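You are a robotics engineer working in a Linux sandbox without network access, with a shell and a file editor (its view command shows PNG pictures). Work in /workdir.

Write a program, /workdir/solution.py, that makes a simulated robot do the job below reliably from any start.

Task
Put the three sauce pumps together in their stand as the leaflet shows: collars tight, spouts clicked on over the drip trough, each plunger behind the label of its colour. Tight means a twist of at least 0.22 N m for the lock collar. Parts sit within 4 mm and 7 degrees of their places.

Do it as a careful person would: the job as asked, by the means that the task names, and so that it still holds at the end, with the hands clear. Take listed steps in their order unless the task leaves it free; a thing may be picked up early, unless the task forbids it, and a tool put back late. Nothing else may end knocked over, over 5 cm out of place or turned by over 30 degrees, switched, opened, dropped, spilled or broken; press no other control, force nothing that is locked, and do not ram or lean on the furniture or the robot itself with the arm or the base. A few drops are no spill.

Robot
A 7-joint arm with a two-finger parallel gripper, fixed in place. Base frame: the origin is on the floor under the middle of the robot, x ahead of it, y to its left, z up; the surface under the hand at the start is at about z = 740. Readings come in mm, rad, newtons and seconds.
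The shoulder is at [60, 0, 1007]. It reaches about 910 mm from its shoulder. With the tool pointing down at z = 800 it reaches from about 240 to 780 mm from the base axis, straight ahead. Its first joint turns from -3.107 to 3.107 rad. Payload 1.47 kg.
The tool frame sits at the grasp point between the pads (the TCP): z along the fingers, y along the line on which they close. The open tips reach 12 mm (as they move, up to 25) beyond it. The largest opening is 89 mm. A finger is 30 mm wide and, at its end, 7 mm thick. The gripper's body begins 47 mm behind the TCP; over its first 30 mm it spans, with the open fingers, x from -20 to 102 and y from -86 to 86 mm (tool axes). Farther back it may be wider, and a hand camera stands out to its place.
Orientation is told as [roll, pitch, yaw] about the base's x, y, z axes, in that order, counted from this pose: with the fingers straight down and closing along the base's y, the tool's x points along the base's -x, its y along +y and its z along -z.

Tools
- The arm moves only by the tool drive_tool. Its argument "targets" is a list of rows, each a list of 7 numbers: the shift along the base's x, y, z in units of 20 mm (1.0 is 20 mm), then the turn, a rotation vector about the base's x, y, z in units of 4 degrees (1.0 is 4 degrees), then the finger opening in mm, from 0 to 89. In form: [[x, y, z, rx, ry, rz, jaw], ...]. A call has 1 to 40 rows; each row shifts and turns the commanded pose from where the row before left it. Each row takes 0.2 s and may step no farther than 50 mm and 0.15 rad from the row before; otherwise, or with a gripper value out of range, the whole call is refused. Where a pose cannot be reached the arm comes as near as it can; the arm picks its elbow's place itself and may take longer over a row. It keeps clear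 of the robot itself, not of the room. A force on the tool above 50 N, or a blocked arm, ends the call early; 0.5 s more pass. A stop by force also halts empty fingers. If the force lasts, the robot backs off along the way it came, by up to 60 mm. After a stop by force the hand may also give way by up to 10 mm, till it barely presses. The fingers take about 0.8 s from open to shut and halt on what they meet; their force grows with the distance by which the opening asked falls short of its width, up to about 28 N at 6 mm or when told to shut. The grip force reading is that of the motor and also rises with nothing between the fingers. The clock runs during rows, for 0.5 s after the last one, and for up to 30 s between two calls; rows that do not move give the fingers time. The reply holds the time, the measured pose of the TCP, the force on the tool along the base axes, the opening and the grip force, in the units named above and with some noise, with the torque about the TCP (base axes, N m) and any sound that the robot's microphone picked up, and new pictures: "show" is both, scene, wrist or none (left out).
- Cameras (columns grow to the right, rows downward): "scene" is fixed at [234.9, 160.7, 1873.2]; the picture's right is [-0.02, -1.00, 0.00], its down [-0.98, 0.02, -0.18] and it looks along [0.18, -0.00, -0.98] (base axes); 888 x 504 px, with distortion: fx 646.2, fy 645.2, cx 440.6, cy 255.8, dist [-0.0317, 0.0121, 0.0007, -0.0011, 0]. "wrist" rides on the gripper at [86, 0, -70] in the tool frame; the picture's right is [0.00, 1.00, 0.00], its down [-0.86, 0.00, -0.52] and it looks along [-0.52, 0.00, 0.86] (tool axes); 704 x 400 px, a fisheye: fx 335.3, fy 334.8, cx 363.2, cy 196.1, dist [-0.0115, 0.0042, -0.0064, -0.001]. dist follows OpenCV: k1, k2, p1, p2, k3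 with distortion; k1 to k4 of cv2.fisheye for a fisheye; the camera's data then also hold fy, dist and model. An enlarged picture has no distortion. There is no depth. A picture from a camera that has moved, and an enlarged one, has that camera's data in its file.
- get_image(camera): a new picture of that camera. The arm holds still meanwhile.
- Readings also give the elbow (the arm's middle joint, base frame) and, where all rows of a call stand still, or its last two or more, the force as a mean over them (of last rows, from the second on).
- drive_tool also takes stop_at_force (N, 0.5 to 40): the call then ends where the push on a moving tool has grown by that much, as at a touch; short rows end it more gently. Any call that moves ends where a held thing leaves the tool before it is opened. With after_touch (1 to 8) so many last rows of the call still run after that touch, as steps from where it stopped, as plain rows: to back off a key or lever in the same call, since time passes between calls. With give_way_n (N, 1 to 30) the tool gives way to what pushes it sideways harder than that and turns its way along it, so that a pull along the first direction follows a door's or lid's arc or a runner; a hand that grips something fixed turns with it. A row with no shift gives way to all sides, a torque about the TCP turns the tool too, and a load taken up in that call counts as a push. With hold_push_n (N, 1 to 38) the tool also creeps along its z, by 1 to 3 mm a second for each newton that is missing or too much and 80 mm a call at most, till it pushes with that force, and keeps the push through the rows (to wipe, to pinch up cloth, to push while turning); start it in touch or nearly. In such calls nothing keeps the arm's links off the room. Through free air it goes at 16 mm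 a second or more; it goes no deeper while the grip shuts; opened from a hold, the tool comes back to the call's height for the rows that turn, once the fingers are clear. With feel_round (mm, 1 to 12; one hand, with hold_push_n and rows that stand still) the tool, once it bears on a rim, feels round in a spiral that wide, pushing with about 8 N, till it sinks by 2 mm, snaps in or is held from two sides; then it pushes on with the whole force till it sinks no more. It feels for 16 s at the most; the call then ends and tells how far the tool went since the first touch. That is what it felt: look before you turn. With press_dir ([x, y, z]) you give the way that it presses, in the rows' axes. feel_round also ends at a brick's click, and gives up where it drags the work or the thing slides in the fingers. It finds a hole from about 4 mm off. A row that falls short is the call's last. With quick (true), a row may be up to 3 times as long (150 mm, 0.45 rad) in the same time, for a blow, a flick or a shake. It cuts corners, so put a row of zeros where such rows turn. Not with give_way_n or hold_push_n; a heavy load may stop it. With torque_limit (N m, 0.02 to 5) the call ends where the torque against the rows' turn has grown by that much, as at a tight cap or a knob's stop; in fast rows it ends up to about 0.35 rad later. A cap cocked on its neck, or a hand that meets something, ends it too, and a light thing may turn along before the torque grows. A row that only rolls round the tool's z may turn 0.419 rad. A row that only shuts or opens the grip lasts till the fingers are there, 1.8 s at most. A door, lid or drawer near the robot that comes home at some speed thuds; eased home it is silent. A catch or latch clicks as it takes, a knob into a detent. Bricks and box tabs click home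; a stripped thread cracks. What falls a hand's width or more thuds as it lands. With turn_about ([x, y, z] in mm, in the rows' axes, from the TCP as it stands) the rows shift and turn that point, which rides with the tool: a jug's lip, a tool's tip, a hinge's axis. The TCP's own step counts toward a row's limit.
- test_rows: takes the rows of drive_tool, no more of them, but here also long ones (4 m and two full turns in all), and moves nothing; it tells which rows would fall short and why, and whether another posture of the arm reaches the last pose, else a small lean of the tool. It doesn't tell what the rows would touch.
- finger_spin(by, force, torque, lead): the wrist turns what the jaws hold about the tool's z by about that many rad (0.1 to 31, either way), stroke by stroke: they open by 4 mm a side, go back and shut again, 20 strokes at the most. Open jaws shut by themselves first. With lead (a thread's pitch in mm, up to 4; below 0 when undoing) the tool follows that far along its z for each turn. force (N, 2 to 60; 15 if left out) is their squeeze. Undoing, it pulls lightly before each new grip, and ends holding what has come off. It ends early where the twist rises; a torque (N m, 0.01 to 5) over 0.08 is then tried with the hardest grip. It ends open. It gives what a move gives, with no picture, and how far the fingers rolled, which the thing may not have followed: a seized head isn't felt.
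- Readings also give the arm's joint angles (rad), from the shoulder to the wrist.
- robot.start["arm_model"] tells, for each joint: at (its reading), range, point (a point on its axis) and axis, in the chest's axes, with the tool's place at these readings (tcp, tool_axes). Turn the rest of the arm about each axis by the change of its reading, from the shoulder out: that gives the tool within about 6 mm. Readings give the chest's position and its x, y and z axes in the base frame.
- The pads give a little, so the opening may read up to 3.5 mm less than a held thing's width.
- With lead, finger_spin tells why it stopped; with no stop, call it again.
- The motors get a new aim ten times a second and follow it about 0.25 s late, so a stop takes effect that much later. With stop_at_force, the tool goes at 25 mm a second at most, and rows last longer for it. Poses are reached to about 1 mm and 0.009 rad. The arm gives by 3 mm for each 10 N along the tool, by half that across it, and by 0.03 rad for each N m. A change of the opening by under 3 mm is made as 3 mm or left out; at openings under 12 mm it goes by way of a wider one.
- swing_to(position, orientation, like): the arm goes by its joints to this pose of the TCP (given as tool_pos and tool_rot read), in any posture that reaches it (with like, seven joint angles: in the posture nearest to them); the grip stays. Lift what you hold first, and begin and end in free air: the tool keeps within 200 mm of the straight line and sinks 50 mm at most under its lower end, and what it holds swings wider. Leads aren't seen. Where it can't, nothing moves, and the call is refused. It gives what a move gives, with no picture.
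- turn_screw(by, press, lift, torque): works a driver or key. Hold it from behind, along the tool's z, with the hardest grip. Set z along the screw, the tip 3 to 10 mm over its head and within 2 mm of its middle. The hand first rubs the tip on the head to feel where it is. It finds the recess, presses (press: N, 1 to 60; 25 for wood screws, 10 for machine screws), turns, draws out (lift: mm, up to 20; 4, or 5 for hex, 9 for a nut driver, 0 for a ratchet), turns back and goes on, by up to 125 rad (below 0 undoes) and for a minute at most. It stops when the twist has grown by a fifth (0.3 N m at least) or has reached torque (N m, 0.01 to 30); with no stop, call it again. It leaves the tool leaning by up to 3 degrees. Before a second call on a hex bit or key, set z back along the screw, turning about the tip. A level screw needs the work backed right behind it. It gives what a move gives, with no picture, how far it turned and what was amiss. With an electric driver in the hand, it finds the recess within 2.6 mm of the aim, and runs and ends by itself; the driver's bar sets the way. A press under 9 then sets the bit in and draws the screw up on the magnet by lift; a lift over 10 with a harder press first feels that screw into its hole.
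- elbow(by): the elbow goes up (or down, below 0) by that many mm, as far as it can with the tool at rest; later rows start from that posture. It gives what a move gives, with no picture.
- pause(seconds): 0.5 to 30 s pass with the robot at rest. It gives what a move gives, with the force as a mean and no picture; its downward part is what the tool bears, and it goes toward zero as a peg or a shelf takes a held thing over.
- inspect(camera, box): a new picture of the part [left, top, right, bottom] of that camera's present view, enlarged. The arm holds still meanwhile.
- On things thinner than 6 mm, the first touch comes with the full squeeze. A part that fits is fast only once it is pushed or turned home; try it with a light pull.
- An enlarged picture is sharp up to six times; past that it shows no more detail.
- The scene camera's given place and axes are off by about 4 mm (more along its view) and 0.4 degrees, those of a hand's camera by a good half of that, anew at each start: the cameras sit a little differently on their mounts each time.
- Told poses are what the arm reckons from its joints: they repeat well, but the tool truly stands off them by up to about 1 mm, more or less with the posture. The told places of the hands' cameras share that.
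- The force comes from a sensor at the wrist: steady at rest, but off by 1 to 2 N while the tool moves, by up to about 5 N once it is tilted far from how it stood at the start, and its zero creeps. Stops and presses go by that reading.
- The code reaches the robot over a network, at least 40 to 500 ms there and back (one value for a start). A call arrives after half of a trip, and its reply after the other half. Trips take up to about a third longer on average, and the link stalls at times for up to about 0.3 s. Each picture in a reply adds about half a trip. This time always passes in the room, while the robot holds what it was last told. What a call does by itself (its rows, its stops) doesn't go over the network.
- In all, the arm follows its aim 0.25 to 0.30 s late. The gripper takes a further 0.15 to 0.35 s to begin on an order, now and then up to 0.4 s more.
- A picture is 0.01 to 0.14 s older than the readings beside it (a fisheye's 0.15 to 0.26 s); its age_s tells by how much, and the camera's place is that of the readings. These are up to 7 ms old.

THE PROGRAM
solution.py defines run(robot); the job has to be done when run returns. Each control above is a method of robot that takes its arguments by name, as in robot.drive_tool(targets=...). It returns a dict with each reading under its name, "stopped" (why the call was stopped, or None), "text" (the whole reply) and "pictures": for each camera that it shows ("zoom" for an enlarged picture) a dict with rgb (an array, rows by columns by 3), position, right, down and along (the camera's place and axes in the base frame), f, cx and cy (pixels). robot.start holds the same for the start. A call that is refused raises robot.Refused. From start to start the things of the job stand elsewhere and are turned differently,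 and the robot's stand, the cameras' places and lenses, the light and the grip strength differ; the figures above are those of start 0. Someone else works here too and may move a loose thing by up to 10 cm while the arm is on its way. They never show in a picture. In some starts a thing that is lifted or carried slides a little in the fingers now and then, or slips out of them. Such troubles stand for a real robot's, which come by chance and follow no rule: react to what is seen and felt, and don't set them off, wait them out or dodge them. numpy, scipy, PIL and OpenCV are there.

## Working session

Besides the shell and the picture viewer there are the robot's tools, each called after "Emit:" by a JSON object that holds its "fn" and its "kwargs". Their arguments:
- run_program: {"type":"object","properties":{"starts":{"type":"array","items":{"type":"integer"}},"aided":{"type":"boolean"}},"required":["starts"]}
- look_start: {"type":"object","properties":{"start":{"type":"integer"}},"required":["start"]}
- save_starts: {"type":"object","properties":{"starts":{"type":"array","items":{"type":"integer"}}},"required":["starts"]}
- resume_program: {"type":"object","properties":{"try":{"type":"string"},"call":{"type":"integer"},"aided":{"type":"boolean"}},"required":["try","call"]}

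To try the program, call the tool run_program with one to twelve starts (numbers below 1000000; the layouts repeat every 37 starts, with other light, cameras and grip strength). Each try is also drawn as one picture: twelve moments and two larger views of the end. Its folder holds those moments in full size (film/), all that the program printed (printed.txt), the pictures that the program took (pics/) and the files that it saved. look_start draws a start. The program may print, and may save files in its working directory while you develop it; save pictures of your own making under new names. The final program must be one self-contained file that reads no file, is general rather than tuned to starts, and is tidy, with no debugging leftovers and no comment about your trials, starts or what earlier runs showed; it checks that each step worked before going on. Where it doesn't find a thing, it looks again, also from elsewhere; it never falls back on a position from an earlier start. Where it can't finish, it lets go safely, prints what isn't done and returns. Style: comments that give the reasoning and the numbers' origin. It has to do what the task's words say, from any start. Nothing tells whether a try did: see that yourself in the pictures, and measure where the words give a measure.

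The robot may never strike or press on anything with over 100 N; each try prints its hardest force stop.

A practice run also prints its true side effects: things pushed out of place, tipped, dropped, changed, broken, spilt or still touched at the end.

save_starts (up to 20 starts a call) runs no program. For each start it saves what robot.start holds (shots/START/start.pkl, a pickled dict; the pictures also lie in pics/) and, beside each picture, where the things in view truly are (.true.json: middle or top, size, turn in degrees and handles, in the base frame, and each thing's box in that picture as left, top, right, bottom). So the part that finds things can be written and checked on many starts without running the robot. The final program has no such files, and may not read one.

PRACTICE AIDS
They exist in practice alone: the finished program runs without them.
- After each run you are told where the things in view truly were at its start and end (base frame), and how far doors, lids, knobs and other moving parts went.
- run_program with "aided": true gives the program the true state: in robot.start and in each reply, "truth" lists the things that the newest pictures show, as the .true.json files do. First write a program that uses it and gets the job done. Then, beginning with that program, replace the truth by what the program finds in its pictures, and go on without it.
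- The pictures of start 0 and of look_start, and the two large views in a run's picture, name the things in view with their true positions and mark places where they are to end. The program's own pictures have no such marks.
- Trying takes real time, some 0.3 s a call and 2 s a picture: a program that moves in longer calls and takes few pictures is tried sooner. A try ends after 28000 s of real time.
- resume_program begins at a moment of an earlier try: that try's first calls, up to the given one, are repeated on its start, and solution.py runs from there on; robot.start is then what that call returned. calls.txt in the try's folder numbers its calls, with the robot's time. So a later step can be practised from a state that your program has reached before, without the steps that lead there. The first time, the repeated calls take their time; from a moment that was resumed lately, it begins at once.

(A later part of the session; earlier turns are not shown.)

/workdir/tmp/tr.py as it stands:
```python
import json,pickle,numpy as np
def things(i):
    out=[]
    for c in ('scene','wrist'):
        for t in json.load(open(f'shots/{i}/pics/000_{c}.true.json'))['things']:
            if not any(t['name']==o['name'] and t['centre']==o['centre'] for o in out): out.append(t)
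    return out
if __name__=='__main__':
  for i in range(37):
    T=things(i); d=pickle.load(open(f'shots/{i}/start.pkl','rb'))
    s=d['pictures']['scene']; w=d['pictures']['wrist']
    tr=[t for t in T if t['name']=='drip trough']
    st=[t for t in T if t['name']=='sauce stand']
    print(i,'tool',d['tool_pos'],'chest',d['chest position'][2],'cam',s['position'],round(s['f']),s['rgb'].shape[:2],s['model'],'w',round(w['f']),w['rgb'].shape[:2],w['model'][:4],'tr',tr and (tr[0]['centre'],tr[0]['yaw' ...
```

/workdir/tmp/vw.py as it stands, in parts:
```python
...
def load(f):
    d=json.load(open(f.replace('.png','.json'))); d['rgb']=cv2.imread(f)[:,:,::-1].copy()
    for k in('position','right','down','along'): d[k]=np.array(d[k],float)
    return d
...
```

```bash
cd /workdir; cat src/40_world.py
```

```text
# ---------------------------------------------------------------------------------------------
# What is known to be where.
# ---------------------------------------------------------------------------------------------

MATS = (TRAY, PLAIN_MAT)
FIXTURES = (STAND, TRAY, LEAFLET, BASKET, PLAIN_MAT)
# In the order of the search: large things first, as pieces of them could pass for small ones.
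COUNTS = {STAND: 1, TRAY: 1, PLAIN_MAT: 1, LEAFLET: 1, BASKET: 1,
          JAR: 3, LID: 3, TROUGH: 1, PLUNGER: 3, BARREL: 3, COLLAR: 3, SPOUT: 3}
# A score is 1 at par. A thing in the wrong pose, or clutter, scores up to about a half.
SURE, PLAIN, DOUBTFUL = 0.85, 0.68, 0.45
TABLE_TOP = box((-2000, 2000), (-2000, 2000), (TABLE - 100, TABLE))
GROUND = TABLE + MAT / 2
# Where else a part can come down: on the stand and trough, the holders, the jars and lids, the necks.
LEDGES = [TABLE + z for z in (32, 56, 122, 146)]


class Thing:
    def __init__(self, shape, T):
        self.shape, self.T = shape, T
        self.hue = self.colour = None   # of a plunger
        self.examined = False           # searched for in all poses, from near
        self.moves = 0                  # how often it has been laid down for a new grip
        self.seat = None                # where it has been put in
        self.turned = 0.0               # how far (rad) a collar has been screwed on
        self.fast = False               # screwed tight or clicked on

    @property
    def name(self):
        return f"{self.colour} {self.shape.name}" if self.colour else self.shape.name

    @property
    def middle(self):
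        return apply(self.T, self.shape.middle)

    @property
    def skin(self):
        return apply(self.T, self.shape.skin)

    @property
    def solids(self):
        return self.shape.at(self.T)


class Sighting(Thing):
    """A pose in which pictures may show a thing; `points` of its edges were in sight."""

    def __init__(self, shape, T, score=0.0, points=0):
        super().__init__(shape, T)
        self.score, self.points = score, points
        # Of two poses that suit equally well, the one that accounts for more edges is the true one.
        # Upside down, most parts show just their outline, which suits an upright one too.
        self.worth = (score - 0.3) * np.sqrt(points) * (1.0 if T[2, 2] > 0.9 else 0.85)

    @property
    def refuted(self):
        return self.points > 0 and self.score < DOUBTFUL


def likeliest(sightings):
    return max(sightings, key=lambda seen: seen.worth if seen.points else -np.inf)


class World:
    def __init__(self, views):
        """From pictures of the whole bench: the table is the largest patch of white and teal."""
        self.things, self.held, self.white = [], None, table_white(views)
        self.letdowns = []              # things that did not stand up to a closer look or a grip
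        ticks = np.arange(-1100, 1100, 10.0)
        grid, votes = spots(ticks, ticks, TABLE), np.zeros(len(ticks) ** 2)
        for view in views:
            seen = view.shows(grid)
            rgb = view.sample(view.rgb, view.project(grid[seen])) / self.white
            votes[seen] += np.where(has_tone(rgb, "teal") | (rgb.min(1) > 0.7), 1, -0.9)
        patches = (votes > 0).reshape(len(ticks), -1).astype(np.uint8)
        labels = cv2.connectedComponents(cv2.morphologyEx(patches, cv2.MORPH_OPEN, None))[1].ravel()
        self.table = ConvexHull(grid[labels == np.bincount(labels)[1:].argmax() + 1, :2]).equations

    # ----- the list of things -----

    def of(self, *shapes):
        return [t for t in self.things if t.shape in shapes]

    def loose(self):
        return [t for t in self.things if t.shape not in FIXTURES and not t.seat and t is not self.held]

    def missing(self):
        return [s for s in COUNTS if s not in FIXTURES and len(self.of(s)) < COUNTS[s]]

    def stack(self, base):
        """The thing and all that has been put on it, each after what it sits on."""
        return [base] + [t for top in self.things if top.seat and top.seat.base is base
                         for t in self.stack(top)]

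    def solids(self, but=()):
        return [s for t in self.things if t not in but and t is not self.held for s in t.solids]

    def move(self, thing, T):
        """Note a thing's new pose; what sits on it goes along."""
        change = T @ inv(thing.T)
        for t in self.stack(thing):
            t.T = change @ t.T

    def forget(self, thing):
        gone = self.stack(thing)
        self.things = [t for t in self.things if t not in gone]

    def add(self, thing, views):
        self.things.append(thing)
        self.read_colour(thing, views)
        log("found", thing.name, thing.middle, angle(thing.T[:3, 2], Z), getattr(thing, "score", 0)) #DBG

    # ----- what is possible -----

    def inside(self, points):
        """How far the points are inside the table's outline."""
        return -(points[..., :2] @ self.table[:, :2].T + self.table[:, 2]).max(-1)

    def rested(self, shape, T):
        """The pose raised or lowered till the shape just stands on the table or on a mat."""
        skin = apply(T, shape.skin)
        ground = np.full(len(skin), TABLE)
        for mat in (t.solids[0] for t in self.of(*MATS)):
            ground[(np.abs(mat.local(skin)) < mat.half - 3)[:, :2].all(1)] = TABLE + MAT
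        return shifted(T, (ground - skin[:, 2]).max() * Z)

    def borne(self, shape, T, within, but=()):
        """Whether the shape in this pose comes so near to a known thing, or to the table or a mat
        that is yet to be found."""
        ground = TABLE_TOP.at(pose(Z * MAT * (len(self.of(*MATS)) < 2)))
        return distance(self.solids(but) + [ground], apply(T, shape.skin)).min() < within

    def overlaps(self, shape, T, depth=4.0):
        """Whether the shape would reach into a known thing by more than a fit's error."""
        skin, middle = apply(T, np.vstack([shape.skin, shape.paint])), apply(T, shape.middle)
        for t in self.things:
            if t is self.held or (t.shape in MATS) != (shape in MATS):
                continue
            gap = norm(t.middle - middle)
            if gap < (200 if shape in MATS else 15) and (t.shape is shape or shape in MATS):
                return True
            if gap < t.shape.radius + shape.radius and distance(t.solids, skin).min() < -depth:
                return True
        return shape not in FIXTURES and self.rested(shape, T)[2, 3] > T[2, 3] + depth

    def on_table(self, shape, T):
        """Only the basket may stand half off the table's outline, which it hides."""
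        margin = -60 if shape is BASKET else 50 if shape in FIXTURES else -8
        return self.inside(apply(T, shape.middle)) > margin

    def tipped(self, shape, T):
        """Poses in which the shape has the same top, but stands half on a mat and half off it."""
        skin, middle = apply(T, shape.skin), apply(T, shape.middle)
        top = np.array([*middle[:2], skin[:, 2].max()])
        for mat in (t.solids[0] for t in self.of(*MATS)):
            beyond = np.abs(mat.local(middle)) - mat.half
            k = beyond[:2].argmax()
            out = mat.T[:3, k] * np.sign(mat.local(middle)[k])
            half = np.ptp(skin @ out) / 2
            if -5 < beyond[k] < half + 15:
                R = turn(np.cross(Z, out) * MAT / np.clip(beyond[k] + half - 8, 45, 2 * half + 20))
                yield self.rested(shape, pose(top - R @ top, R) @ T)

    # ----- what pictures show of a thing in a given pose -----

    def between(self, views, place, radius, but=()):
        """The solids that may hide something within this radius of the place from these views."""
        rays = np.vstack([np.linspace(place, view.eye, 25) for view in views])
        return [s for s in self.solids(but) if s.distance(rays).min() < radius + 12]

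    def colours(self, points, views, others=()):
        """The colours, relative to the table's, at those of the points that the views show."""
        return np.vstack([view.sample(view.rgb, view.project(points))[view.shows(points, (), others)]
                          for view in views]) / self.white

    def read_colour(self, thing, views):
        colours = self.colours(apply(thing.T, thing.shape.paint), views, self.solids([thing]))
        if thing.shape is PLUNGER and len(colours) > 3:
            thing.hue = hue(colours)
            # There is one of each colour, so their order decides where the light is misleading.
            ranked = sorted((t for t in self.of(PLUNGER) if t.hue is not None), key=lambda t: t.hue)
            names = min(itertools.combinations(COLOURS, len(ranked)),
                        key=lambda names: sum(abs(COLOURS[n] - t.hue) for n, t in zip(names, ranked)))
            for t, name in zip(ranked, names):
                t.colour = name

    def judge(self, shape, T, views, shift=5.0, rise=0.7, tilt=2.0, reach=4.0, but=()):
        """Fit the shape near pose T, and score it by its edges and its colour."""
        others = self.between(views, apply(T, shape.middle), shape.radius, but)
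        if shape in MATS:
            others = [s for s in others if s.T[2, 3] > TABLE + MAT]
        views = [view for view in views if view.sees(shape, T, others)]
        if not views:
            return Sighting(shape, T)

        def fitted(T):
            slack = [shift, shift, rise, tilt, tilt, 5.0]
            T, support = fit(shape, T, views, slack, reach, others, sway=0.2 * (len(views) > 1))
            suits = has_tone(self.colours(apply(T, shape.paint), views, others), shape.tone)
            # Glare and print take the colour from some points, and from half of the labels'.
            tone = (suits.sum() + 0.8) / (len(suits) + 1) / (0.45 if shape is STAND else 0.85)
            return Sighting(shape, T, support.mean() * min(tone, 1.0) / shape.par, len(support))

        best = first = fitted(T)
        # The trough's sides and slats suit just as well when it is a few slats further along.
        for k in (-1, 1, -2, 2, -3, 3, -4, 4) if shape is TROUGH and first.score > 0.4 else ():
            seen = fitted(first.T @ pose(k * SLAT * Y))
            best = seen if seen.worth > 1.04 * best.worth else best
        return best

    def sight(self, shape, T, views, shift, but=()):
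        """Fit a loose part near pose T. Most likely it stands squarely on the table or on a mat;
        any other pose has to be borne by something and suit the pictures better."""
        ups = np.vstack([shape.likes[:, :3, :3] @ rest[2, :3] for rest in shape.rests])
        up = ups[(ups @ T[2, :3]).argmax()]
        if not shape.period:                                # a round part may have rolled
            up = turn(Z, heading(T[2, :3]) - heading(up)) @ up
        R = swing(T[:3, :3] @ up, Z) @ T[:3, :3]
        starts = [self.rested(shape, pose(apply(T, shape.middle) - R @ shape.middle, R))]
        if abs(up[2]) < 0.5 and not shape.period:           # few edges place a lying rod lengthwise
            starts += [starts[0] @ pose(d * Z) for d in (-5, 5)]
        best = likeliest([self.judge(shape, start, views, shift, 0.7, 0.4, but=but) for start in starts])
        for start in (best.T, T, *self.tipped(shape, starts[0])) if best.score > 0.25 or but else ():
            seen = self.judge(shape, start, views, shift, 4.0, 5.0, but=but)
            lowest = self.rested(shape, seen.T)
            if lowest[2, 3] > seen.T[2, 3] + 2 and seen.score > best.score + 0.06:
                seen = self.judge(shape, lowest, views, shift, 0.5, 3.0, but=but)
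            margin = 0.06 + np.clip((seen.T - lowest)[2, 3] / 50, 0, 0.12)
            if seen.score > best.score + margin and self.borne(shape, seen.T, 4, but):
                best = seen
        return best

    def refine(self, thing, views):
        """Fit a loose thing anew, and give the sighting."""
        seen = self.sight(thing.shape, thing.T, views, 3.0, [thing])
        if seen.score > DOUBTFUL:
            thing.T = max(seen.T, shifted(self.rested(thing.shape, seen.T), -1.0 * Z), key=lambda T: T[2, 3])
            self.read_colour(thing, views)
        return seen

    def vetted(self, seen, views):
        """The sighting, less what the known things round it account for: edges that it shares with
        them hardly speak for it, and those of theirs that show through it speak against it. It
        also counts for less each time that this pose has let us down."""
        others = self.between(views, seen.middle, seen.shape.radius)
        near = [t for t in self.things
                if t is not self.held and distance(t.solids, seen.skin[::3]).min() < 60]
        supports, weights, against = [np.ones(1)], [np.ones(1)], 0.0
        for view in views:
            own = Traces(view, view.camera, seen.shape, seen.T, 1.5, others)
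            if own.count:
                supports.append(own.support(0.6))
                weights.append(np.ones(own.count))
            for t in near if own.count else ():
                known = Traces(view, view.camera, t.shape, t.T, 2.0, self.solids([t]))
                if known.count:
                    same = own.coincide(known)
                    weights[-1][(same & (known.support(1.0) > 0.3)).any(1)] = 0.25
                    behind = hidden(seen.solids, apply(t.T, known.points), view.eye, -2)
                    against += known.support(0.6)[behind & ~same.any(0)].sum()
        supports, weights = np.concatenate(supports), np.concatenate(weights)
        share = (weights @ supports - against) / weights.sum() / supports.mean()
        times = sum(t.shape is seen.shape and np.abs(t.skin - seen.skin).max() < 15
                    for t in self.letdowns)
        doubt = 0.1 * times + 0.5 * max(0, 1 - seen.points / 80)        # a few points suit by chance
        return Sighting(seen.shape, seen.T, seen.score * min(share, 1) - doubt, seen.points)

    # ----- searching -----

    def leads(self, shape, charts, poses, level, most, but=()):
        """Where the charts suggest the shape, in one of the poses on this level: (pose, eye) of
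        the best few, without doubles and without what cannot be."""
        known = [s for s in self.solids([*but, *self.of(*MATS)]) if s.top > level + 15]
        poses = [shifted(T, level * Z) for T in poses]
        found = [(score, T, chart.eye) for chart in charts
                 for score, T in chart.search(shape, poses, known, 2 + most // (2 * len(poses)))]
        leads, marks = [], []
        for _, T, eye in sorted(found, key=lambda lead: -lead[0]):
            mark = apply(T, shape.middle + 30 * np.array([Z, -Z, X * (shape.period == 360)]))
            if not self.on_table(shape, T) or not self.borne(shape, T, 16):
                continue
            if all(np.abs(mark - m).max() > 5 for m in marks) and (but or not self.overlaps(shape, T, 9)):
                leads.append((T, eye))
                marks.append(mark)
            if len(leads) == most:
                break
        return leads

    def follow_up(self, shape, leads, views):
        """Sightings of a part that may lean and lie at any height. One picture hardly tells how far
        off a lead is, so the best are also tried nearer to and farther from its camera."""
        def free(T):
            return self.judge(shape, T, views, 6.0, 8.0, 10.0, 5.0)

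        sightings = sorted(((free(T), T, eye) for T, eye in leads), key=lambda item: -item[0].worth)
        found = []
        for seen, T, eye in sightings[:6]:
            tries = [free(shifted(T, d * unit(eye - seen.middle))) for d in (-10, 10)]
            seen = likeliest([seen, free(seen.T), *tries])
            found.append(seen)
            if seen.score > DOUBTFUL and self.rested(shape, seen.T)[2, 3] > seen.T[2, 3] - 10:
                found.append(self.sight(shape, seen.T, views, 4.0))
        return found

    def admit(self, sightings, views, least):
        """Add the best sightings that score this much, as far as such things are missing, and give
        back the others that are possible."""
        rated = {seen: seen if seen.shape in FIXTURES else self.vetted(seen, views)
                 for seen in sightings if seen.score > 0.3 and self.on_table(seen.shape, seen.T)
                 and not self.overlaps(seen.shape, seen.T) and self.borne(seen.shape, seen.T, 6)}
        rivals, others = [], []
        for seen in sorted(rated, key=lambda seen: -rated[seen].worth):
            if LOG.get("all"): log("   lead", seen.shape.name, seen.middle, angle(seen.T[:3, 2], Z), heading(seen.T[:3, 0]), seen.score, rated[seen].score, rated[seen].worth) #DBG
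            if all(norm(t.middle - seen.middle) > 0.6 * seen.shape.radius for t in rivals):
                rivals.append(seen)
        # The larger a thing, the more of it has to be seen.
        for seen in sorted(rivals, key=lambda s: s.shape.radius / 40 / s.points ** 0.5 - rated[s].score):
            if len(self.of(seen.shape)) < COUNTS[seen.shape] and not self.overlaps(seen.shape, seen.T):
                if rated[seen].score > least:
                    self.add(seen, views)
                elif rated[seen].score > 0.3:
                    seen.worth = rated[seen].worth
                    others.append(seen)
        return others

    def survey(self, charts, shapes=tuple(COUNTS)):
        """Search pictures from far for all that is missing, and give back the doubtful sightings.
        Upright things come first: they are the most, and once known they explain many edges."""
        views, known, doubtful = [chart.view for chart in charts], list(self.things), []
        for upright, shape in itertools.product((True, False), shapes):
            missing, fixed = COUNTS[shape] - len(self.of(shape)), shape in FIXTURES
            if missing:
                leads = self.leads(shape, charts, shape.rests[:1 if upright else None],
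                                   TABLE if fixed else GROUND, 3 * missing + (3 if upright else 8))
                sightings = [self.judge(shape, T, views, 5.0, 0.7, 0.3) if fixed
                             else self.sight(shape, T, views, 5.0) for T, _ in leads]
                # Nothing else looks like a mat, however much of it is covered. A fallen part shows
                # few edges and much else looks like it, so it has to be seen from near.
                lenient = shape in MATS or (fixed and not upright)
                fallen = [seen for seen in sightings if seen.T[2, 2] < 0.9]
                others = self.admit([seen for seen in sightings if seen not in fallen], views,
                                    DOUBTFUL if lenient else PLAIN)
                doubtful += [] if fixed or upright else others + self.admit(fallen, views, np.inf)
        for thing in self.loose():          # a mat that is found late changes what stands on it
            if thing not in known:
                self.refine(thing, views)
        return doubtful

    def scour(self, shape, charts, hints):
        """Search pictures from near for a missing part, in ever less likely poses till it is surely
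        found, and give back the doubtful sightings. Hints are poses that are worth a try."""
        views = [chart.view for chart in charts]
        sightings = self.follow_up(shape, [(T, views[0].eye) for T in hints], views)
        stages = [(shape.rests, GROUND), (shape.leanings, GROUND)]
        stages += [(shape.rests, level) for level in LEDGES]
        stages += [(shape.leanings, level) for level in LEDGES[::2]]
        for poses, level in stages:
            tops = [s.top for s in self.solids() if charts[0].covers(s.T[:3, 3])]
            if level == GROUND or any(abs(top - level) < 15 for top in tops):
                leads = self.leads(shape, charts, poses, level, min(8 + 2 * len(poses), 36))
                sightings += self.follow_up(shape, leads, views)
                for seen in sightings:
                    seen.examined = True
                self.admit(sightings, views, SURE)
            if shape not in self.missing():
                return []
        return self.admit(sightings, views, PLAIN)

    def follow_stand(self, charts):
        """Find the stand anew if it is no longer where it was; what is in it has gone along. False
        if the pictures speak against its place and show no other."""
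        stand, views = self.of(STAND)[0], [chart.view for chart in charts]
        before = stand.T
        sightings = [self.judge(STAND, before, views, 5.0, 0.5, 0.2, but=[stand])]
        if not sightings[0].refuted:
            return True
        for T, _ in self.leads(STAND, charts, STAND.rests, TABLE, 8, self.stack(stand)):
            self.move(stand, T)
            sightings.append(self.judge(STAND, T, views, 5.0, 0.5, 0.2, but=[stand]))
        best = likeliest(sightings)
        self.move(stand, best.T if best.score > PLAIN else before)
        log("stand followed", stand.T[:3, 3], [round(s.score, 2) for s in sightings]) #DBG
        return best.score > PLAIN
```

```bash
cd /workdir; cut -c1-220 runs/016_start127/log.txt | sed -n 1,400p | grep -n "" | sed -n '60,130p'; wc -l runs/016_start*/log.txt; tail -3 runs/016_start127/calls.txt | cut -c1-300
```

```text
60:[262 p27] sits? drip trough 0.99 [-1.5, 1.6, -2.9] 0.59 -0.07
61:[262 p27] sits? jar 0.26 [0.3, 1.1, -1.4] 2.05 0.72
62:[262 p27] sits? jar 0.36 [2.1, 1.7, -1.9] 1.87 -0.41
63:[262 p27] sits? jar 1.17 [1.2, 1.4, -2.4] 0.1 -0.15
64:[262 p27] found jar [462.5, 365.1, 803.5] 0.0 0
65:[262 p27] examined [461.2, 363.3, 830.1] missing [] 92.48
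66:[262 p27] plan jar [190.9, 665.1, 803.1] final [393.3, 422.6, 748.5] 0.0 cost 1.05 w 56 70.0 lean 0 0 twist -34 -3
67:[269 p28] refined jar 1.24 [190.7, 665.0, 802.7] [-0.2, -0.2, -0.4] 0.06
68:[274 p29] refined jar 1.27 [190.7, 665.1, 802.9] [-0.1, 0.2, 0.2] 0.11
69:[284 p29] gripped [0.5, -0.3, 0.6] 55.9 [-0.1, 0.5, -0.2]
70:[291 p30] load jar 1.16 1.16 [-0.5, -0.8, 0.3] [0.0, -0.4, -0.4]
71:[291 p30] base stand 1.28 [-0.2, 0.0, 0.5] -0.02
72:[302 p30]   arm [395.0, 422.5, 854.2] 55.9 [0.0, 0.1, -0.1] stopped in row 8: the force on the tool changed by as much as was aske []
73:[302 p30] lowered [1.1, 0.1, -0.2] [0.0, 0.1, -0.1]
74:[306 p31] sits? jar 1.2 [1.2, 0.2, -0.5] 0.14 -0.23
75:[306 p31] plan jar [206.0, 803.0, 799.5] final [325.1, 481.5, 748.5] 0.0 cost 11.7 w 56 70.0 lean 56 60 twist -27 -12
76:[312 p32] refined jar 0.82 [206.6, 802.5, 799.1] [0.6, -0.5, -0.4] 4.8
77:[317 p33] refined jar 1.01 [206.7, 802.7, 799.1] [0.1, 0.1, -0.0] 4.65
78:[327 p33] gripped [0.8, -0.1, 0.1] 55.9 [-1.4, 0.0, -0.9]
79:[336 p34] load jar 1.14 1.14 [-0.3, -0.4, 0.6] [-0.2, -0.4, 0.1]
80:[336 p34] base stand 0.0 [0.0, 0.0, 0.0] 0.0
81:[348 p34]   arm [326.0, 482.4, 863.1] 55.9 [-1.0, 1.4, -0.2] stopped in row 8: the force on the tool changed by as much as was aske []
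82:[348 p34] lowered [-0.2, 0.5, -2.0] [-1.0, 1.4, -0.2]
83:[352 p35] sits? jar 1.16 [-0.3, 1.0, -2.0] 0.37 -0.03
84:[352 p35] plan lid [146.9, 497.3, 761.4] final [462.2, 365.2, 851.0] 0.0 cost 4.1 w 60 74.0 lean 0 0 twist -35 7
85:[352 p35]   route faults 4 16
86:[361 p36] refined lid 1.03 [147.2, 497.0, 761.1] [0.3, -0.3, -0.2] 0.1
87:[367 p37] refined lid 1.0 [147.0, 497.0, 761.1] [-0.2, 0.0, -0.0] 0.03
88:[378 p37] gripped [0.0, -0.2, -0.1] 60.0 [0.0, 0.3, -0.1]
89:[387 p38] load lid 0.85 0.85 [-0.2, -0.8, -0.6] [0.2, -0.6, 0.2]
90:[387 p38] base jar 1.16 [0.2, -0.2, -0.4] 0.04
91:[398 p38]   arm [463.7, 364.5, 880.7] 60.0 [0.3, 0.1, 0.2] stopped in row 10: the force on the tool changed by as much as was ask []
92:[398 p38] lowered [0.5, 0.1, -0.0] [0.3, 0.1, 0.2]
93:[401 p39] sits? lid 1.05 [0.6, -0.1, -0.9] 0.14 0.25
94:[401 p39] plan lid [84.8, 559.4, 761.4] final [394.4, 422.9, 851.0] 0.0 cost 4.13 w 60 74.0 lean 0 0 twist -42 -3
95:[409 p40] refined lid 1.03 [84.6, 559.7, 761.1] [-0.2, 0.3, -0.3] 0.17
96:[414 p41] refined lid 1.04 [84.5, 559.6, 761.1] [-0.0, -0.1, -0.1] 0.06
97:[424 p41] gripped [0.2, -1.0, 0.1] 60.0 [0.2, 0.6, 0.0]
98:[434 p42] load lid 0.85 0.85 [0.3, -1.5, 0.3] [0.4, -0.1, -0.4]
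99:[434 p42] base jar 1.23 [-0.3, 0.2, -0.6] 0.02
100:[445 p42]   arm [395.1, 421.8, 880.6] 60.0 [0.1, 0.5, 0.7] stopped in row 10: the force on the tool changed by as much as was ask []
101:[445 p42] lowered [0.5, -0.5, -0.5] [0.1, 0.5, 0.7]
102:[449 p43] sits? lid 1.02 [0.5, -0.7, -0.4] 0.13 0.31
103:[449 p43] plan lid [22.0, 622.2, 761.2] final [325.0, 482.8, 851.0] 0.0 cost 4.17 w 60 74.0 lean 0 0 twist -48 -12
104:[460 p43] TROUBLE the arm does not reach there
105:[460 p43] plan lid [22.0, 622.2, 761.2] final [325.0, 482.8, 851.0] 0.0 cost 5.31 w 60 74.0 lean 0 0 twist -46 -11
106:[465 p43] TROUBLE the arm does not reach there
107:[465 p43] plan lid [22.0, 622.2, 761.2] final [325.0, 482.8, 851.0] 0.0 cost 5.34 w 60 74.0 lean 0 0 twist -51 -13
108:[472 p43] TROUBLE the arm does not reach there
109:[472 p43] plan lid [22.0, 622.2, 761.2] final [325.0, 482.8, 851.0] 0.0 cost 6.42 w 32 46.0 lean 0 0 twist 13 48
110:[477 p43] TROUBLE the arm does not reach there
111:[477 p43] plan lid [22.0, 622.2, 761.2] final [325.0, 482.8, 851.0] 0.0 cost 6.46 w 32 46.0 lean 0 0 twist -17 18
112:[482 p43] TROUBLE the arm does not reach there
113:[482 p43] plan lid [22.0, 622.2, 761.2] final [325.0, 482.8, 851.0] 0.0 cost 6.54 w 32 46.0 lean 0 0 twist 43 78
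114:[486 p43] TROUBLE the arm does not reach there
115:[486 p43] plan lid [22.0, 622.2, 761.2] final [325.0, 482.8, 851.0] 0.0 cost 6.91 w 32 46.0 lean 0 0 twist -77 -42
116:[491 p43] TROUBLE the arm does not reach there
117:[491 p43] plan lid [22.0, 622.2, 761.2] final [325.0, 482.8, 851.0] 0.0 cost 7.31 w 32 46.0 lean 0 0 twist -107 -72
118:[495 p43] TROUBLE the arm does not reach there
119:[495 p43] plan lid [22.0, 622.2, 761.2] final [325.0, 482.8, 851.0] 0.0 cost 7.33 w 32 46.0 lean 0 0 twist 73 108
120:[500 p43] TROUBLE the arm does not reach there
121:[500 p43] plan lid [22.0, 622.2, 761.2] final [325.0, 482.8, 851.0] 0.0 cost 7.87 w 32 46.0 lean 0 0 twist -137 -102
122:[505 p43] TROUBLE the arm does not reach there
123:[505 p43] plan lid [22.0, 622.2, 761.2] final [325.0, 482.8, 851.0] 0.0 cost 7.9 w 60 74.0 lean 15 15 twist 131 168
124:[510 p43] TROUBLE the arm does not reach there
125:[510 p43] plan lid [22.0, 622.2, 761.2] final [325.0, 482.8, 851.0] 0.0 cost 8.29 w 32 46.0 lean 0 0 twist 103 138
126:[515 p43] TROUBLE the arm does not reach there
127:[515 p43] plan lid [22.0, 622.2, 761.2] final [325.0, 482.8, 851.0] 0.0 cost 8.55 w 60 74.0 lean 15 15 twist 133 168
128:[520 p43] TROUBLE the arm does not reach there
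129:[520 p43] plan lid [22.0, 622.2, 761.2] final [325.0, 482.8, 851.0] 0.0 cost 8.6 w 60 74.0 lean 15 15 twist 129 167
130:[525 p43] TROUBLE the arm does not reach there
   935 runs/016_start111/log.txt
   319 runs/016_start115/log.txt
   386 runs/016_start122/log.txt
   374 runs/016_start123/log.txt
   333 runs/016_start127/log.txt
   697 runs/016_start130/log.txt
   941 runs/016_start133/log.txt
   623 runs/016_start136/log.txt
   780 runs/016_start138/log.txt
   325 runs/016_start142/log.txt
   509 runs/016_start144/log.txt
   582 runs/016_start145/log.txt
  6804 total
836 1685.9 s drive_tool
837 1687.0 s elbow
838 1688.8 s drive_tool
```

```bash
cd /workdir; ls runs/016_start127 | head -20; grep -n " 44[0-9]\.\| 45[0-9]\.\| 46[0-9]\." runs/016_start127/calls.txt | cut -c1-300; head -c 1500 runs/016_start127/printed.txt; cat tmp/lib.py; cat tmp/fake.py
```

```text
calls.txt
film
film.png
log.txt
looks.pkl
pics
printed.txt
solution.py
203:203 440.4 s drive_tool
204:204 441.7 s drive_tool
205:205 444.6 s drive_tool
206:206 446.6 s drive_tool
207:207 448.7 s drive_tool
208:208 448.9 s inspect
209:209 450.5 s elbow
210:210 452.5 s drive_tool
211:211 453.9 s elbow
212:212 459.7 s drive_tool
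213:213 461.3 s elbow
214:214 462.4 s drive_tool
215:215 463.6 s elbow
216:216 465.1 s drive_tool
217:217 466.8 s elbow
218:218 467.8 s drive_tool
219:219 469.0 s elbow
Trying again: the drip trough slipped out of the fingers.
Trying again: the jar slipped out of the fingers.
Trying again: the arm does not reach there.
Trying again: the arm does not reach there.
Trying again: the arm does not reach there.
Trying again: the arm does not reach there.
Trying again: the arm does not reach there.
Trying again: the arm does not reach there.
Trying again: the arm does not reach there.
Trying again: the arm does not reach there.
Trying again: the arm does not reach there.
Trying again: the arm does not reach there.
Trying again: the arm does not reach there.
Trying again: the arm does not reach there.
Trying again: the arm does not reach there.
Trying again: the arm does not reach there.
Trying again: the arm does not reach there.
Trying again: the arm does not reach there.
Trying again: the arm does not reach there.
Trying again: the arm does not reach there.
Trying again: the arm does not reach there.
Trying again: the arm does not reach there.
Trying again: the arm does not reach there.
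Trying again: the arm does not reach there.
Trying again: the arm does not reach there.
Trying again: the arm does not reach there.
Trying again: the arm does not reach there.
Trying again: the arm does not reach there.
Trying again: the arm does not reach there.
Trying again: the arm does not reach there.
Trying again: the arm does not reach there.
Trying again: the collar slipped out of the fingers.
Trying again: the arm does not reach there.
Trying again: the aimport sys,glob,json,os,pickle,importlib.util
sys.path.insert(0,'/workdir/tmp')
import numpy as np, cv2
np.set_printoptions(precision=2,suppress=True,linewidth=200)
_src=''.join(open(f).read() for f in sorted(glob.glob('/workdir/src/*.py')))
open('/workdir/tmp/_sol.py','w').write(_src)
import _sol as S
from _sol import *
import vw
from vw import hcat,vcat,load
def draw(view,items,size=None,gamma=1.0,others=()):
    im=np.ascontiguousarray((255*(view.rgb[:,:,::-1]/255)**gamma).astype(np.uint8))
    k=1 if size is None else size/im.shape[1]
    if size: im=cv2.resize(im,None,fx=k,fy=k,interpolation=cv2.INTER_CUBIC if k>1 else cv2.INTER_AREA)
    for shape,T in items:
        t=Traces(view,view.camera,shape,T,1.5,others)
        if not t.count: continue
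        g,tr=t.nearest(np.zeros(t.count),0.6)
        for q,w in zip(t.pixels,tr):
            cv2.circle(im,tuple(int(round(((c+.5)*k-.5)*16)) for c in q),16,(0,255,0) if w>.4 else (0,0,255),-1,cv2.LINE_AA,4)
    return im
def rect(views,T,u,v,ur,vr,s,tick=10,gamma=1,o=(0,0,0)):
    """mean rectified picture in the frame T"""
    ims=[];us=np.arange(ur[0],ur[1],1/s); vs=np.arange(vr[1],vr[0],-1/s)
    P=apply(T,np.array(o,float)+us[None,:,None]*np.array(u,float)+vs[:,None,None]*np.array(v,float))
    acc=0;n=1e-6
    for w in views:
        q=w.project(P); m=w.within(q)[...,None]; acc=acc+m*w.sample(w.rgb,q); n=n+m
    im=np.ascontiguousarray((255*np.clip(acc/n/255,0,1)**gamma).astype(np.uint8)[:,:,::-1])
    ov=im.copy()
    tu=range(int(np.ceil(ur[0]/tick))*tick,int(ur[1])+1,tick); tv=range(int(np.ceil(vr[0]/tick))*tick,int(vr[1])+1,tick)
    for t in tu: x=int(round((t-ur[0])*s)); cv2.line(ov,(x,0),(x,im.shape[0]),(0,255,255),1)
    for t in tv: y=int(round((vr[1]-t)*s)); cv2.line(ov,(0,y),(im.shape[1],y),(0,255,255),1)
    im=cv2.addWeighted(im,.7,ov,.3,0)
    for t in tu: cv2.putText(im,str(t),(int((t-ur[0])*s)+1,12),0,.38,(0,0,255),1)
    for t in tv: cv2.putText(im,str(t),(0,int((vr[1]-t)*s)-2),0,.38,(0,0,255),1)
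    return im
def section(views,T,a,b,zs,out=(0,0,0),width=6,mn=.25):
    """edges crossing the line a-b (xy): for each, position along the line and height where the views agree"""
    a,b=np.array([*a,0.]),np.array([*b,0.]); L=norm(b-a); u=(b-a)/L; n=np.cross(Z,u)
    s=np.arange(0,L,.1); zs=np.arange(*zs,.25); acc=0;cnt=1e-6
    for w in views:
        P=a+s[None,:,None]*u+zs[:,None,None]*Z
        qs=[w.project(apply(T,P+k*n)) for k in np.linspace(-width/2,width/2,7)]
        pr=np.mean([w.sample(np.log(w.rgb+25),q) for q in qs],0); sc=w.focal[0]/norm(apply(T,a)-w.eye)
        g=norm(np.gradient(cv2.GaussianBlur(pr,(0,0),1.5,sigmaY=.01),axis=1),axis=-1)*10/sc; m=w.within(qs[3])
        acc=acc+m*g/(g+.06); cnt=cnt+m
    E=acc/cnt
    from scipy.ndimage import maximum_filter
    pk=(E==maximum_filter(E,(17,9)))&(E>mn)
    ax=np.argmax(np.abs(u))
    return sorted((round(float(a[ax]+s[j]*u[ax]),1),float(zs[i]),round(float(E[i,j]),2)) for i,j in zip(*np.nonzero(pk)))
def views_of(run,sel=None,jaw=89):
    fs=sorted(glob.glob(f'/workdir/runs/{run}/pics/*zoom.png'))
    if sel is not None: fs=fs[sel] if isinstance(sel,slice) else [f for f in fs if int(os.path.basename(f).split('_')[0]) in sel]
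    out=[]
    for f in fs:
        v=View(load(f),np.eye(4)); v.tool=v.told@inv(CAMERA); v.jaw=jaw; v.hand=[s.at(v.tool) for s in hand_solids(jaw)]; out.append(v)
    return out
SH={s.name:s for s in COUNTS}
class Run:
    def __init__(s,run):
        s.run=run; s.looks=pickle.load(open(f'/workdir/runs/{run}/looks.pkl','rb')); s.files=sorted(glob.glob(f'/workdir/runs/{run}/pics/*zoom.png'),key=lambda f:int(os.path.basename(f).split('_')[0]))
    def view(s,n,fix=None):
        k=s.looks[n-1]; v=View(load(s.files[n-1]),k['fix'] if fix is None else fix,k['tool'],k['jaw']); return v
    def world(s,n):
        k=s.looks[n-1]; w=World.__new__(World); w.white=k['white']; w.table=k['table']; w.things=[]; w.held=None; w.letdowns=[]
        for name,T,c,seated,held in k['things']:
            t=Thing(SH[name],T); t.colour=c; t.hue=COLOURS.get(c); w.things.append(t)
            if seated: t.seat=Seat(t.shape,w.things[0],inv(w.things[0].T)@T,0,True)
            if held: w.held=t
        return w
    def show(s,n,size=640,model=False,gamma=1.0):
        v=s.view(n); w=s.world(n); im=draw(v,[(t.shape,t.T) for t in w.things] if model else [],size,gamma)
        cv2.putText(im,f'{s.run[-3:]} p{n}',(4,16),0,.55,(0,255,255),2); return im
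def crop(v,p,half,size=400,items=(),gamma=1.0,others=()):
    q=v.project(np.array([p],float))[0]; r=half*v.focal[0]/norm(np.array(p)-v.eye); k=size/(2*r)
    M=np.array([[k,0,size/2-k*q[0]],[0,k,size/2-k*q[1]]]); im=cv2.warpAffine((255*(v.rgb[:,:,::-1]/255)**gamma).astype(np.uint8),M,(size,size),flags=cv2.INTER_CUBIC)
    for shape,T in items:
        t=Traces(v,v.camera,shape,T,1.5,others)
        if not t.count: continue
        g,tr=t.nearest(np.zeros(t.count),0.6)
        for u,w in zip(t.pixels,tr): cv2.circle(im,tuple(int(round(c*16)) for c in M@[*u,1]),16,(0,255,0) if w>.4 else (0,0,255),-1,cv2.LINE_AA,4)
    return im
"""dry run: kinematics only, perfect vision on a stored world"""
from lib import *
import time,copy
from tr import things
NAMES={'sauce jar':JAR,'pump lid':LID,'pump barrel':BARREL,'drip trough':TROUGH,'lock collar':COLLAR,'pump spout':SPOUT}
class Fake:
    class Refused(Exception): pass
    def __init__(s,st):
        s.start=pickle.load(open(f'/workdir/shots/{st%37}/start.pkl','rb')); s.start.pop('truth',None)
        s.chain=Chain(s.start); s.T=pose(s.start['tool_pos'],DOWN); s.w=89.; s.t=0; s.job=None; s.block=None; s.floor=None; s.bad=0; s.minroom=1e3
    def reply(s,stopped=None,**k):
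        q,fine,pts=s.chain.solve([s.T])
        return {'t':s.t,'tool_pos':s.T[:3,3].tolist(),'tool_rot':Rotation.from_matrix(s.T[:3,:3]@DOWN).as_euler('xyz').tolist(),'grip_width':s.w,'force':[0,0,0],'joint angles':q[0].tolist(),'elbow':pts[0,3].tolist(),'stopped':stopped,'text':k.pop('text',''),**k}
    def drive_tool(s,targets,**k):
        assert 1<=len(targets)<=40; P=[]; stopped=None; text=''
        for r in targets:
            r=np.array(r); assert norm(r[:3]*20)<=50 and norm(rad(r[3:6]*4))<=.15 and 0<=r[6]<=89,r
            s.T=pose(s.T[:3,3]+r[:3]*20,turn(rad(r[3:6]*4))@s.T[:3,:3]); s.t+=max(.2,norm(r[:3]*20)/25 if 'stop_at_force' in k else 0); P.append(s.T)
            s.w=max(r[6],s.block or 0)
            if s.floor is not None and s.T[2,3]<s.floor and 'stop_at_force' in k: s.T[2,3]=s.floor; stopped='touch'; text='heard: snap'; break
        q,fine,_=s.chain.solve(P)
        if not fine.all(): s.bad+=1; log('   UNREACH',s.T[:3,3],q[~fine][0])
        s.t+=1; return s.reply(stopped,text=text)
    def elbow(s,by): return s.reply()
    def finger_spin(s,**k): s.t+=60; return s.reply('the twist at the wrist rose to the torque asked for',**{'fingers rolled':12.6})
def world_things(st):
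    f=[p for p in glob.glob('/workdir/tmp/world_0*.pkl') if int(p.split('start')[1][:-4])==st][0]
    return pickle.load(open(f,'rb'))
def make(st,items=None):
    R=Fake(st); j=Job(R); R.job=j; W=j.world
    for n,T,c in items or world_things(st):
        t=Thing(SH[n],T); t.colour=c; W.things.append(t)
    j.labels=['red','yellow','brown']; j.planner=Planner(j.arm.chain,W)
    class V:
        hand=[]
    j.look=lambda *a:V()
    W.judge=lambda shape,T,*a,**k:Sighting(shape,T,1.0,100)
    W.refine=lambda thing,views:Sighting(thing.shape,thing.T,1.0,100)
    j.see_load=lambda v:True
    def examine(place): j.look_at(place); return []
    j.examine=examine
    reach=j.reach
    def reach2(stance,jaw,thing): reach(stance,jaw,thing); R.block=j._w
    j.reach=reach2
    rev=j.planner.revise
    def rev2(plan): p=rev(plan); j._w=p.grip.width; return p
    j.planner.revise=rev2
    lower=j.lower
    def lower2(stance,seat,feel): R.floor=stance[2,3]; return lower(stance,seat,feel)
    j.lower=lower2
    let=j.let_go
    def let2(jaw): R.floor=R.block=None; let(jaw)
    j.let_go=let2
    def search(*a,**k): pass
    j.search=search
    return j
if __name__=='__main__':
    S.LOG['on']=2
    for st in sys.argv[1:]:
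        print('=====',st); t=time.time(); j=make(int(st))
        try: j.work(); print('DONE')
        except Stuck as e: print('STUCK',e)
        print('cpu %.0f robot %.0f unreach %d'%(time.time()-t,j.robot.t,j.robot.bad))
```

```bash
cd /workdir; ls runs/016_start127/pics | sed -n '60,100p'; f=$(ls runs/016_start127/pics/*zoom.json | tail -1); cat $f | head -50; ls runs/016_start127/film; python3 - <<'E'
import pickle
s=pickle.load(open('/workdir/shots/0/start.pkl','rb'))
print(s.keys()); print(s['arm_model']); print(s['text'][:1500])
E
```

```text
128_zoom.png
131_zoom.json
131_zoom.png
142_zoom.json
142_zoom.png
153_zoom.json
153_zoom.png
156_zoom.json
156_zoom.png
158_zoom.json
158_zoom.png
170_zoom.json
170_zoom.png
181_zoom.json
181_zoom.png
187_zoom.json
187_zoom.png
189_zoom.json
189_zoom.png
202_zoom.json
202_zoom.png
212_zoom.json
212_zoom.png
216_zoom.json
216_zoom.png
218_zoom.json
218_zoom.png
231_zoom.json
231_zoom.png
241_zoom.json
241_zoom.png
370_zoom.json
370_zoom.png
373_zoom.json
373_zoom.png
394_zoom.json
394_zoom.png
396_zoom.json
396_zoom.png
413_zoom.json
413_zoom.png
{"position": [334.7, 446.8, 1045.3], "right": [-0.532, -0.8446, 0.0611], "down": [-0.8274, 0.5339, 0.1745], "along": [-0.18, 0.0423, -0.9828], "f": 450.1, "cx": 354.8, "cy": 352.2, "age_s": 0.18}00_0s.png
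01_54s.png
02_123s.png
03_220s.png
04_306s.png
05_421s.png
06_580s.png
07_796s.png
08_1035s.png
09_1277s.png
10_1498s.png
11_1689s.png
dict_keys(['stopped', 'text', 't', 'tool_pos', 'tool_rot', 'force', 'wrist_torque', 'grip_width', 'gripper_force', 'joint angles', 'elbow', 'chest position', 'chest axes', 'pictures', 'arm_model'])
{'at': [-0.53163, -0.03595, -0.00419, 1.89002, -0.00017, 1.28788, 2.6063], 'range': [[-3.05433, 3.05433], [-2.02458, 2.05949], [-3.05433, 3.05433], [-0.05236, 3.15905], [-3.05433, 3.05433], [-1.65806, 3.10669], [-3.05433, 3.05433]], 'point': [[60.0, 0.0, 0.0], [60.0, 0.0, 0.0], [50.9, 5.3, 292.8], [96.0, -21.4, 294.7], [397.4, -200.4, 273.4], [397.4, -200.4, 273.4], [462.7, -239.2, 176.4]], 'axis': [[0.0, 0.0, 1.0], [0.507, 0.862, 0.0], [-0.031, 0.0182, 0.9994], [0.5106, 0.8598, 0.0002], [0.8256, -0.4902, -0.2794], [0.5105, 0.8599, -0.0001], [-0.0003, 0.0, -1.0]], 'slides': [False, False, False, False, False, False, False], 'tcp': [462.7, -239.2, 26.6], 'tool_axes': [[-1.0, 0.0004, 0.0003], [0.0004, 1.0, 0.0], [-0.0003, 0.0, -1.0]]}
t: 0.0
tool_pos: [462.7, -239.4, 1033.6]
tool_rot: [0.0, 0.0, 0.0]
force: [0.0, 0.0, 0.0]
wrist_torque: [0.0, 0.0, 0.0]
grip_width: 88.9
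gripper_force: 0.2
joint angles: [-0.532, -0.037, -0.003, 1.89, 0.0, 1.288, 2.606]
elbow: [96.0, -21.0, 1302.0]
chest position: [-0.0, 0.2, 1007.1]
chest axes: [[1.0, -0.0004, 0.0], [0.0004, 1.0, 0.0], [0.0, 0.0, 1.0]]
```

View /workdir/runs/016_start127/film.png

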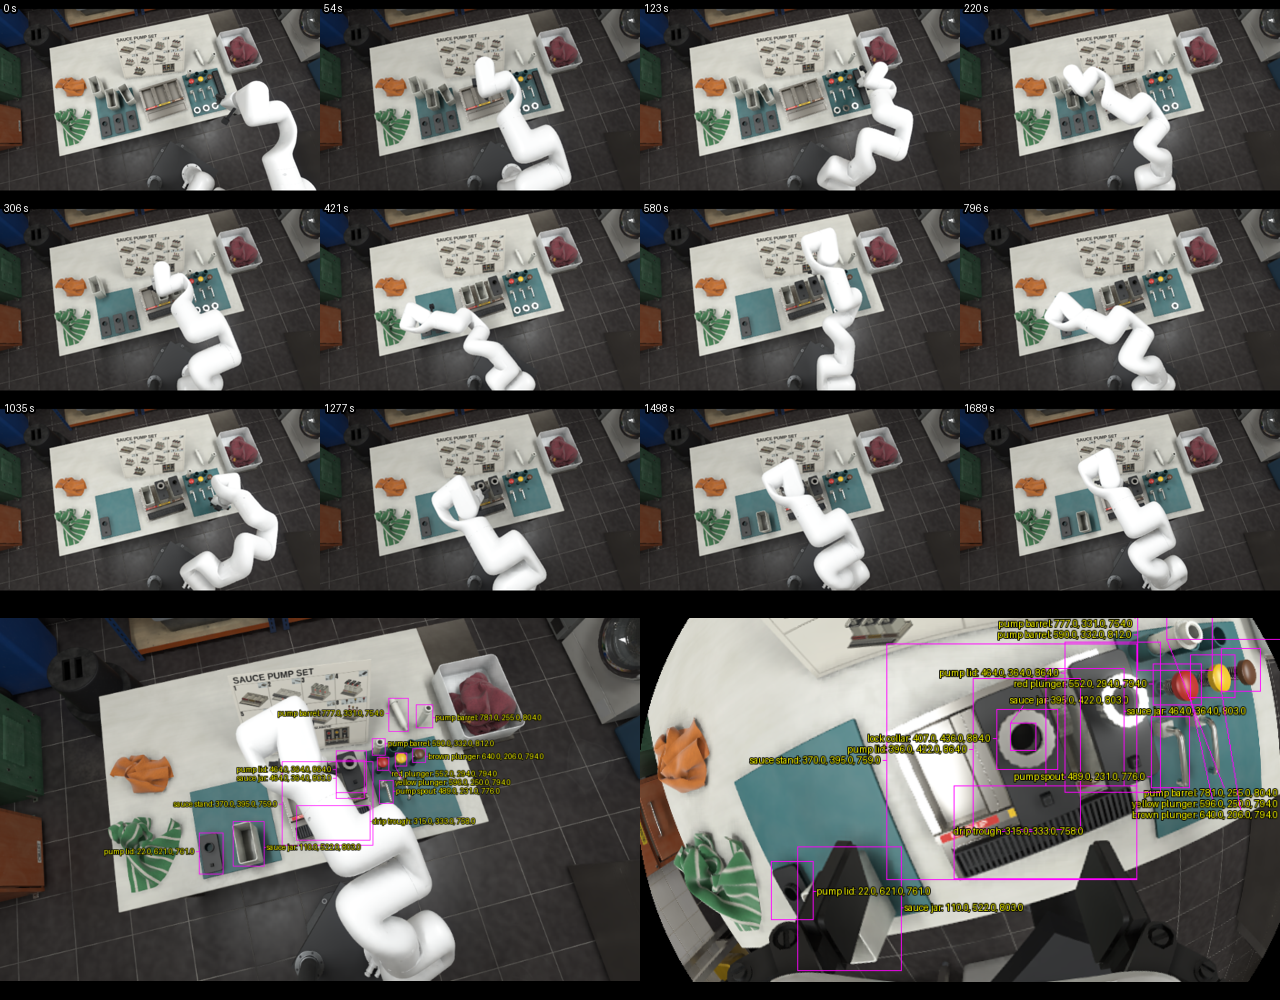

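```bash
cd /workdir; for s in 111 115 122 123 127 130 133 136 138 142 144 145; do echo "== $s: $(tail -1 runs/016_start$s/log.txt | cut -c1-80)"; grep TROUBLE runs/016_start$s/log.txt | sed 's/^\[[^]]*\] TROUBLE //; s/[0-9]\+/N/g' | cut -c1-70 | sort | uniq -c | sort -rn | head -7; done; grep -h "bent\|pushed" runs/016_start*/log.txt | cut -c1-110 | head -60
```

```text
== 111: [6061 p539] END 11956.85
      7 the spout cannot be put there as it is held
      6 the fingers did not close on the drip trough
      5 a move ended early (stopped in row N: the force on the tool changed by
      4 the spout is not as it was seen before
      3 the fingers did not close on the spout
      3 the arm does not reach there
      1 the spout slipped out of the fingers
== 115: [1787 p157] END 1868.66
      3 a move ended early (stopped in row N: the force on the tool changed by
      2 the fingers did not close on the collar
      2 the collar is not as it was seen before
      1 the jar is not as it was seen before
      1 the jar does not go home
      1 the fingers did not close on the drip trough
      1 the drip trough slipped out of the fingers
== 122: [1716 p150] END 554.65
      4 there is no way to take hold of the jar
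      4 the fingers did not close on the jar
      2 the jar slipped out of the fingers
      1 the spout cannot be put there as it is held
      1 the collar slipped out of the fingers
      1 a move ended early (stopped in row N: the force on the tool changed by
== 123: [1580 p145] END 539.22
     12 a move ended early (stopped in row N: the force on the tool changed by
      2 the jar slipped out of the fingers
      2 the barrel slipped out of the fingers
      1 the spout slipped out of the fingers
      1 the spout cannot be put there as it is held
      1 the lid slipped out of the fingers
      1 the jar is not as it was seen before
== 127: [1689 p100] END 540.37
     61 the arm does not reach there
      4 the spout is not as it was seen before
      1 the spout slipped out of the fingers
      1 the jar slipped out of the fingers
      1 the fingers stopped N mm short of the jar
      1 the drip trough slipped out of the fingers
      1 the collar slipped out of the fingers
== 130: [3442 p325] END 1047.19
      4 the spout cannot be put there as it is held
      3 there is no way to take hold of the collar
      2 there is no way to take hold of the jar
      2 the lid slipped out of the fingers
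      2 the collar needs another plan
      1 the spout slipped out of the fingers
      1 the jar slipped out of the fingers
== 133: [5732 p513] END 11629.25
      7 the arm does not reach there
      5 the collar is not as it was seen before
      3 the spout is not as it was seen before
      3 the fingers did not close on the spout
      3 the fingers did not close on the collar
      2 there is no way to take hold of the drip trough
      2 the lid slipped out of the fingers
== 136: [3227 p294] END 2860.17
     17 the collar is not as it was seen before
      2 the collar cannot be put there as it is held
      1 the yellow plunger slipped out of the fingers
      1 the spout slipped out of the fingers
      1 the spout needs another plan
      1 the spout is not as it was seen before
      1 the spout cannot be put there as it is held
== 138: [4295 p392] END 3884.09
     12 there is no way to take hold of the barrel
      6 the fingers stopped N mm short of the barrel
      6 the barrel is not as it was seen before
      3 there is no way to take hold of the collar
      2 the lid is not as it was seen before
      2 the jar slipped out of the fingers
      2 the collar slipped out of the fingers
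== 142: [1559 p130] END 1147.48
     16 a move ended early (stopped in row N: the force on the tool changed by
      1 the spout slipped out of the fingers
      1 the jar slipped out of the fingers
      1 the jar does not go home
      1 the barrel slipped out of the fingers
== 144: [2087 p194] END 1294.68
      9 a move ended early (stopped in row N: the force on the tool changed by
      6 there is no way to take hold of the brown plunger
      2 the lid slipped out of the fingers
      1 the yellow plunger slipped out of the fingers
      1 the spout cannot be put there as it is held
      1 the red plunger is not as it was seen before
      1 the jar slipped out of the fingers
== 145: [3407 p322] END 3961.13
      8 there is no way to take hold of the lid
      3 the lid needs another plan
      2 the fingers did not close on the lid
      1 the lid slipped out of the fingers
      1 the jar slipped out of the fingers
      1 the jar is not as it was seen before
      1 the drip trough is not as it was seen before
[3963 p337] bent 10.0
[4095 p354] bent -7.0
[4117 p355] pushed 12 0 [0.6, 0.4, -1.0] 
[4119 p355] pushed 19 0 [0.8, 0.3, -3.6] heard: snap
[5443 p485] bent 4.0
[5498 p490] pushed 12 0 [0.6, 0.0, 0.0] 
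[5500 p490] pushed 19 0 [0.9, 0.5, -1.3] 
[5504 p490] pushed 21 6 [-3.3, -0.3, -2.1] heard: snap
[5568 p494] bent 7.0
[5676 p505] bent -10.0
[1185 p106] bent 4.0
[1199 p106] pushed 12 0 [0.2, 0.2, -0.2] 
[1202 p106] pushed 19 0 [0.1, 0.1, -1.9] heard: snap
[1235 p110] bent -4.0
[1391 p123] bent -10.0
[1412 p126] pushed 12 0 [0.6, 0.8, -1.6] 
[1414 p126] pushed 19 0 [0.9, 0.8, -2.0] 
[1419 p126] pushed 21 6 [-0.6, -1.5, -2.2] 
[1424 p126] pushed 21 -6 [3.5, 4.6, -3.7] 
[1430 p126] pushed 21 12 [-2.3, -3.3, -3.8] 
[1436 p126] pushed 21 -12 [5.7, 7.0, -6.2] 
[1441 p126] pushed 27 0 [2.7, 2.3, -6.0] 
[1555 p136] bent -10.0
[1575 p138] pushed 12 0 [0.2, 0.1, 0.0] 
[1578 p138] pushed 19 0 [0.7, 0.6, -1.1] 
[1582 p138] pushed 21 6 [-1.5, -1.7, -0.4] 
[1587 p138] pushed 21 -6 [4.2, 4.2, -6.2] heard: snap
[1212 p106] bent -10.0
[1327 p120] bent 4.0
[1342 p122] pushed 12 0 [0.2, 0.1, -0.2] 
[1344 p122] pushed 19 0 [0.6, 0.1, -0.5] 
[1348 p122] pushed 21 6 [-3.0, 0.0, -0.5] heard: snap
[1465 p133] bent -4.0
[1477 p133] pushed 12 0 [-0.2, 0.2, -1.6] heard: snap
[3209 p293] bent 7.0
[2203 p217] bent -7.0
[1206 p107] bent -7.0
[4250 p387] bent -7.0
[4263 p388] pushed 12 0 [0.2, 0.2, -0.1] 
[4266 p388] pushed 19 0 [0.8, 0.9, -0.2] 
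[4270 p388] pushed 21 6 [-0.6, -0.9, 0.4] 
[4274 p388] pushed 21 -6 [2.3, 2.8, -1.6] 
[4279 p388] pushed 21 12 [-3.3, -3.9, -1.5] heard: snap
[1309 p107] bent -4.0
[1321 p107] pushed 12 0 [-0.2, 0.1, -0.2] 
[1324 p107] pushed 19 0 [-0.2, -0.1, -2.1] heard: snap
[1442 p118] bent -4.0
[1454 p118] pushed 12 0 [0.1, 0.1, -0.1] 
[1456 p118] pushed 19 0 [-0.1, 0.2, -2.1] heard: snap
[1545 p136] bent -4.0
[1557 p136] pushed 12 0 [0.0, 0.2, -0.3] 
[1559 p136] pushed 19 0 [0.9, 0.6, -6.1] heard: snap
[1588 p140] bent -10.0
[1683 p149] bent 4.0
[1720 p150] pushed 12 0 [0.1, 0.1, 0.0] 
[1723 p150] pushed 19 0 [0.4, 0.5, -1.0] 
[1726 p150] pushed 21 6 [-1.9, -2.1, -0.5] heard: snap
[1755 p154] bent 10.0
[1768 p155] pushed 12 0 [0.1, 0.4, -0.2] 
[1770 p155] pushed 19 0 [0.2, 0.5, -1.4] 
```

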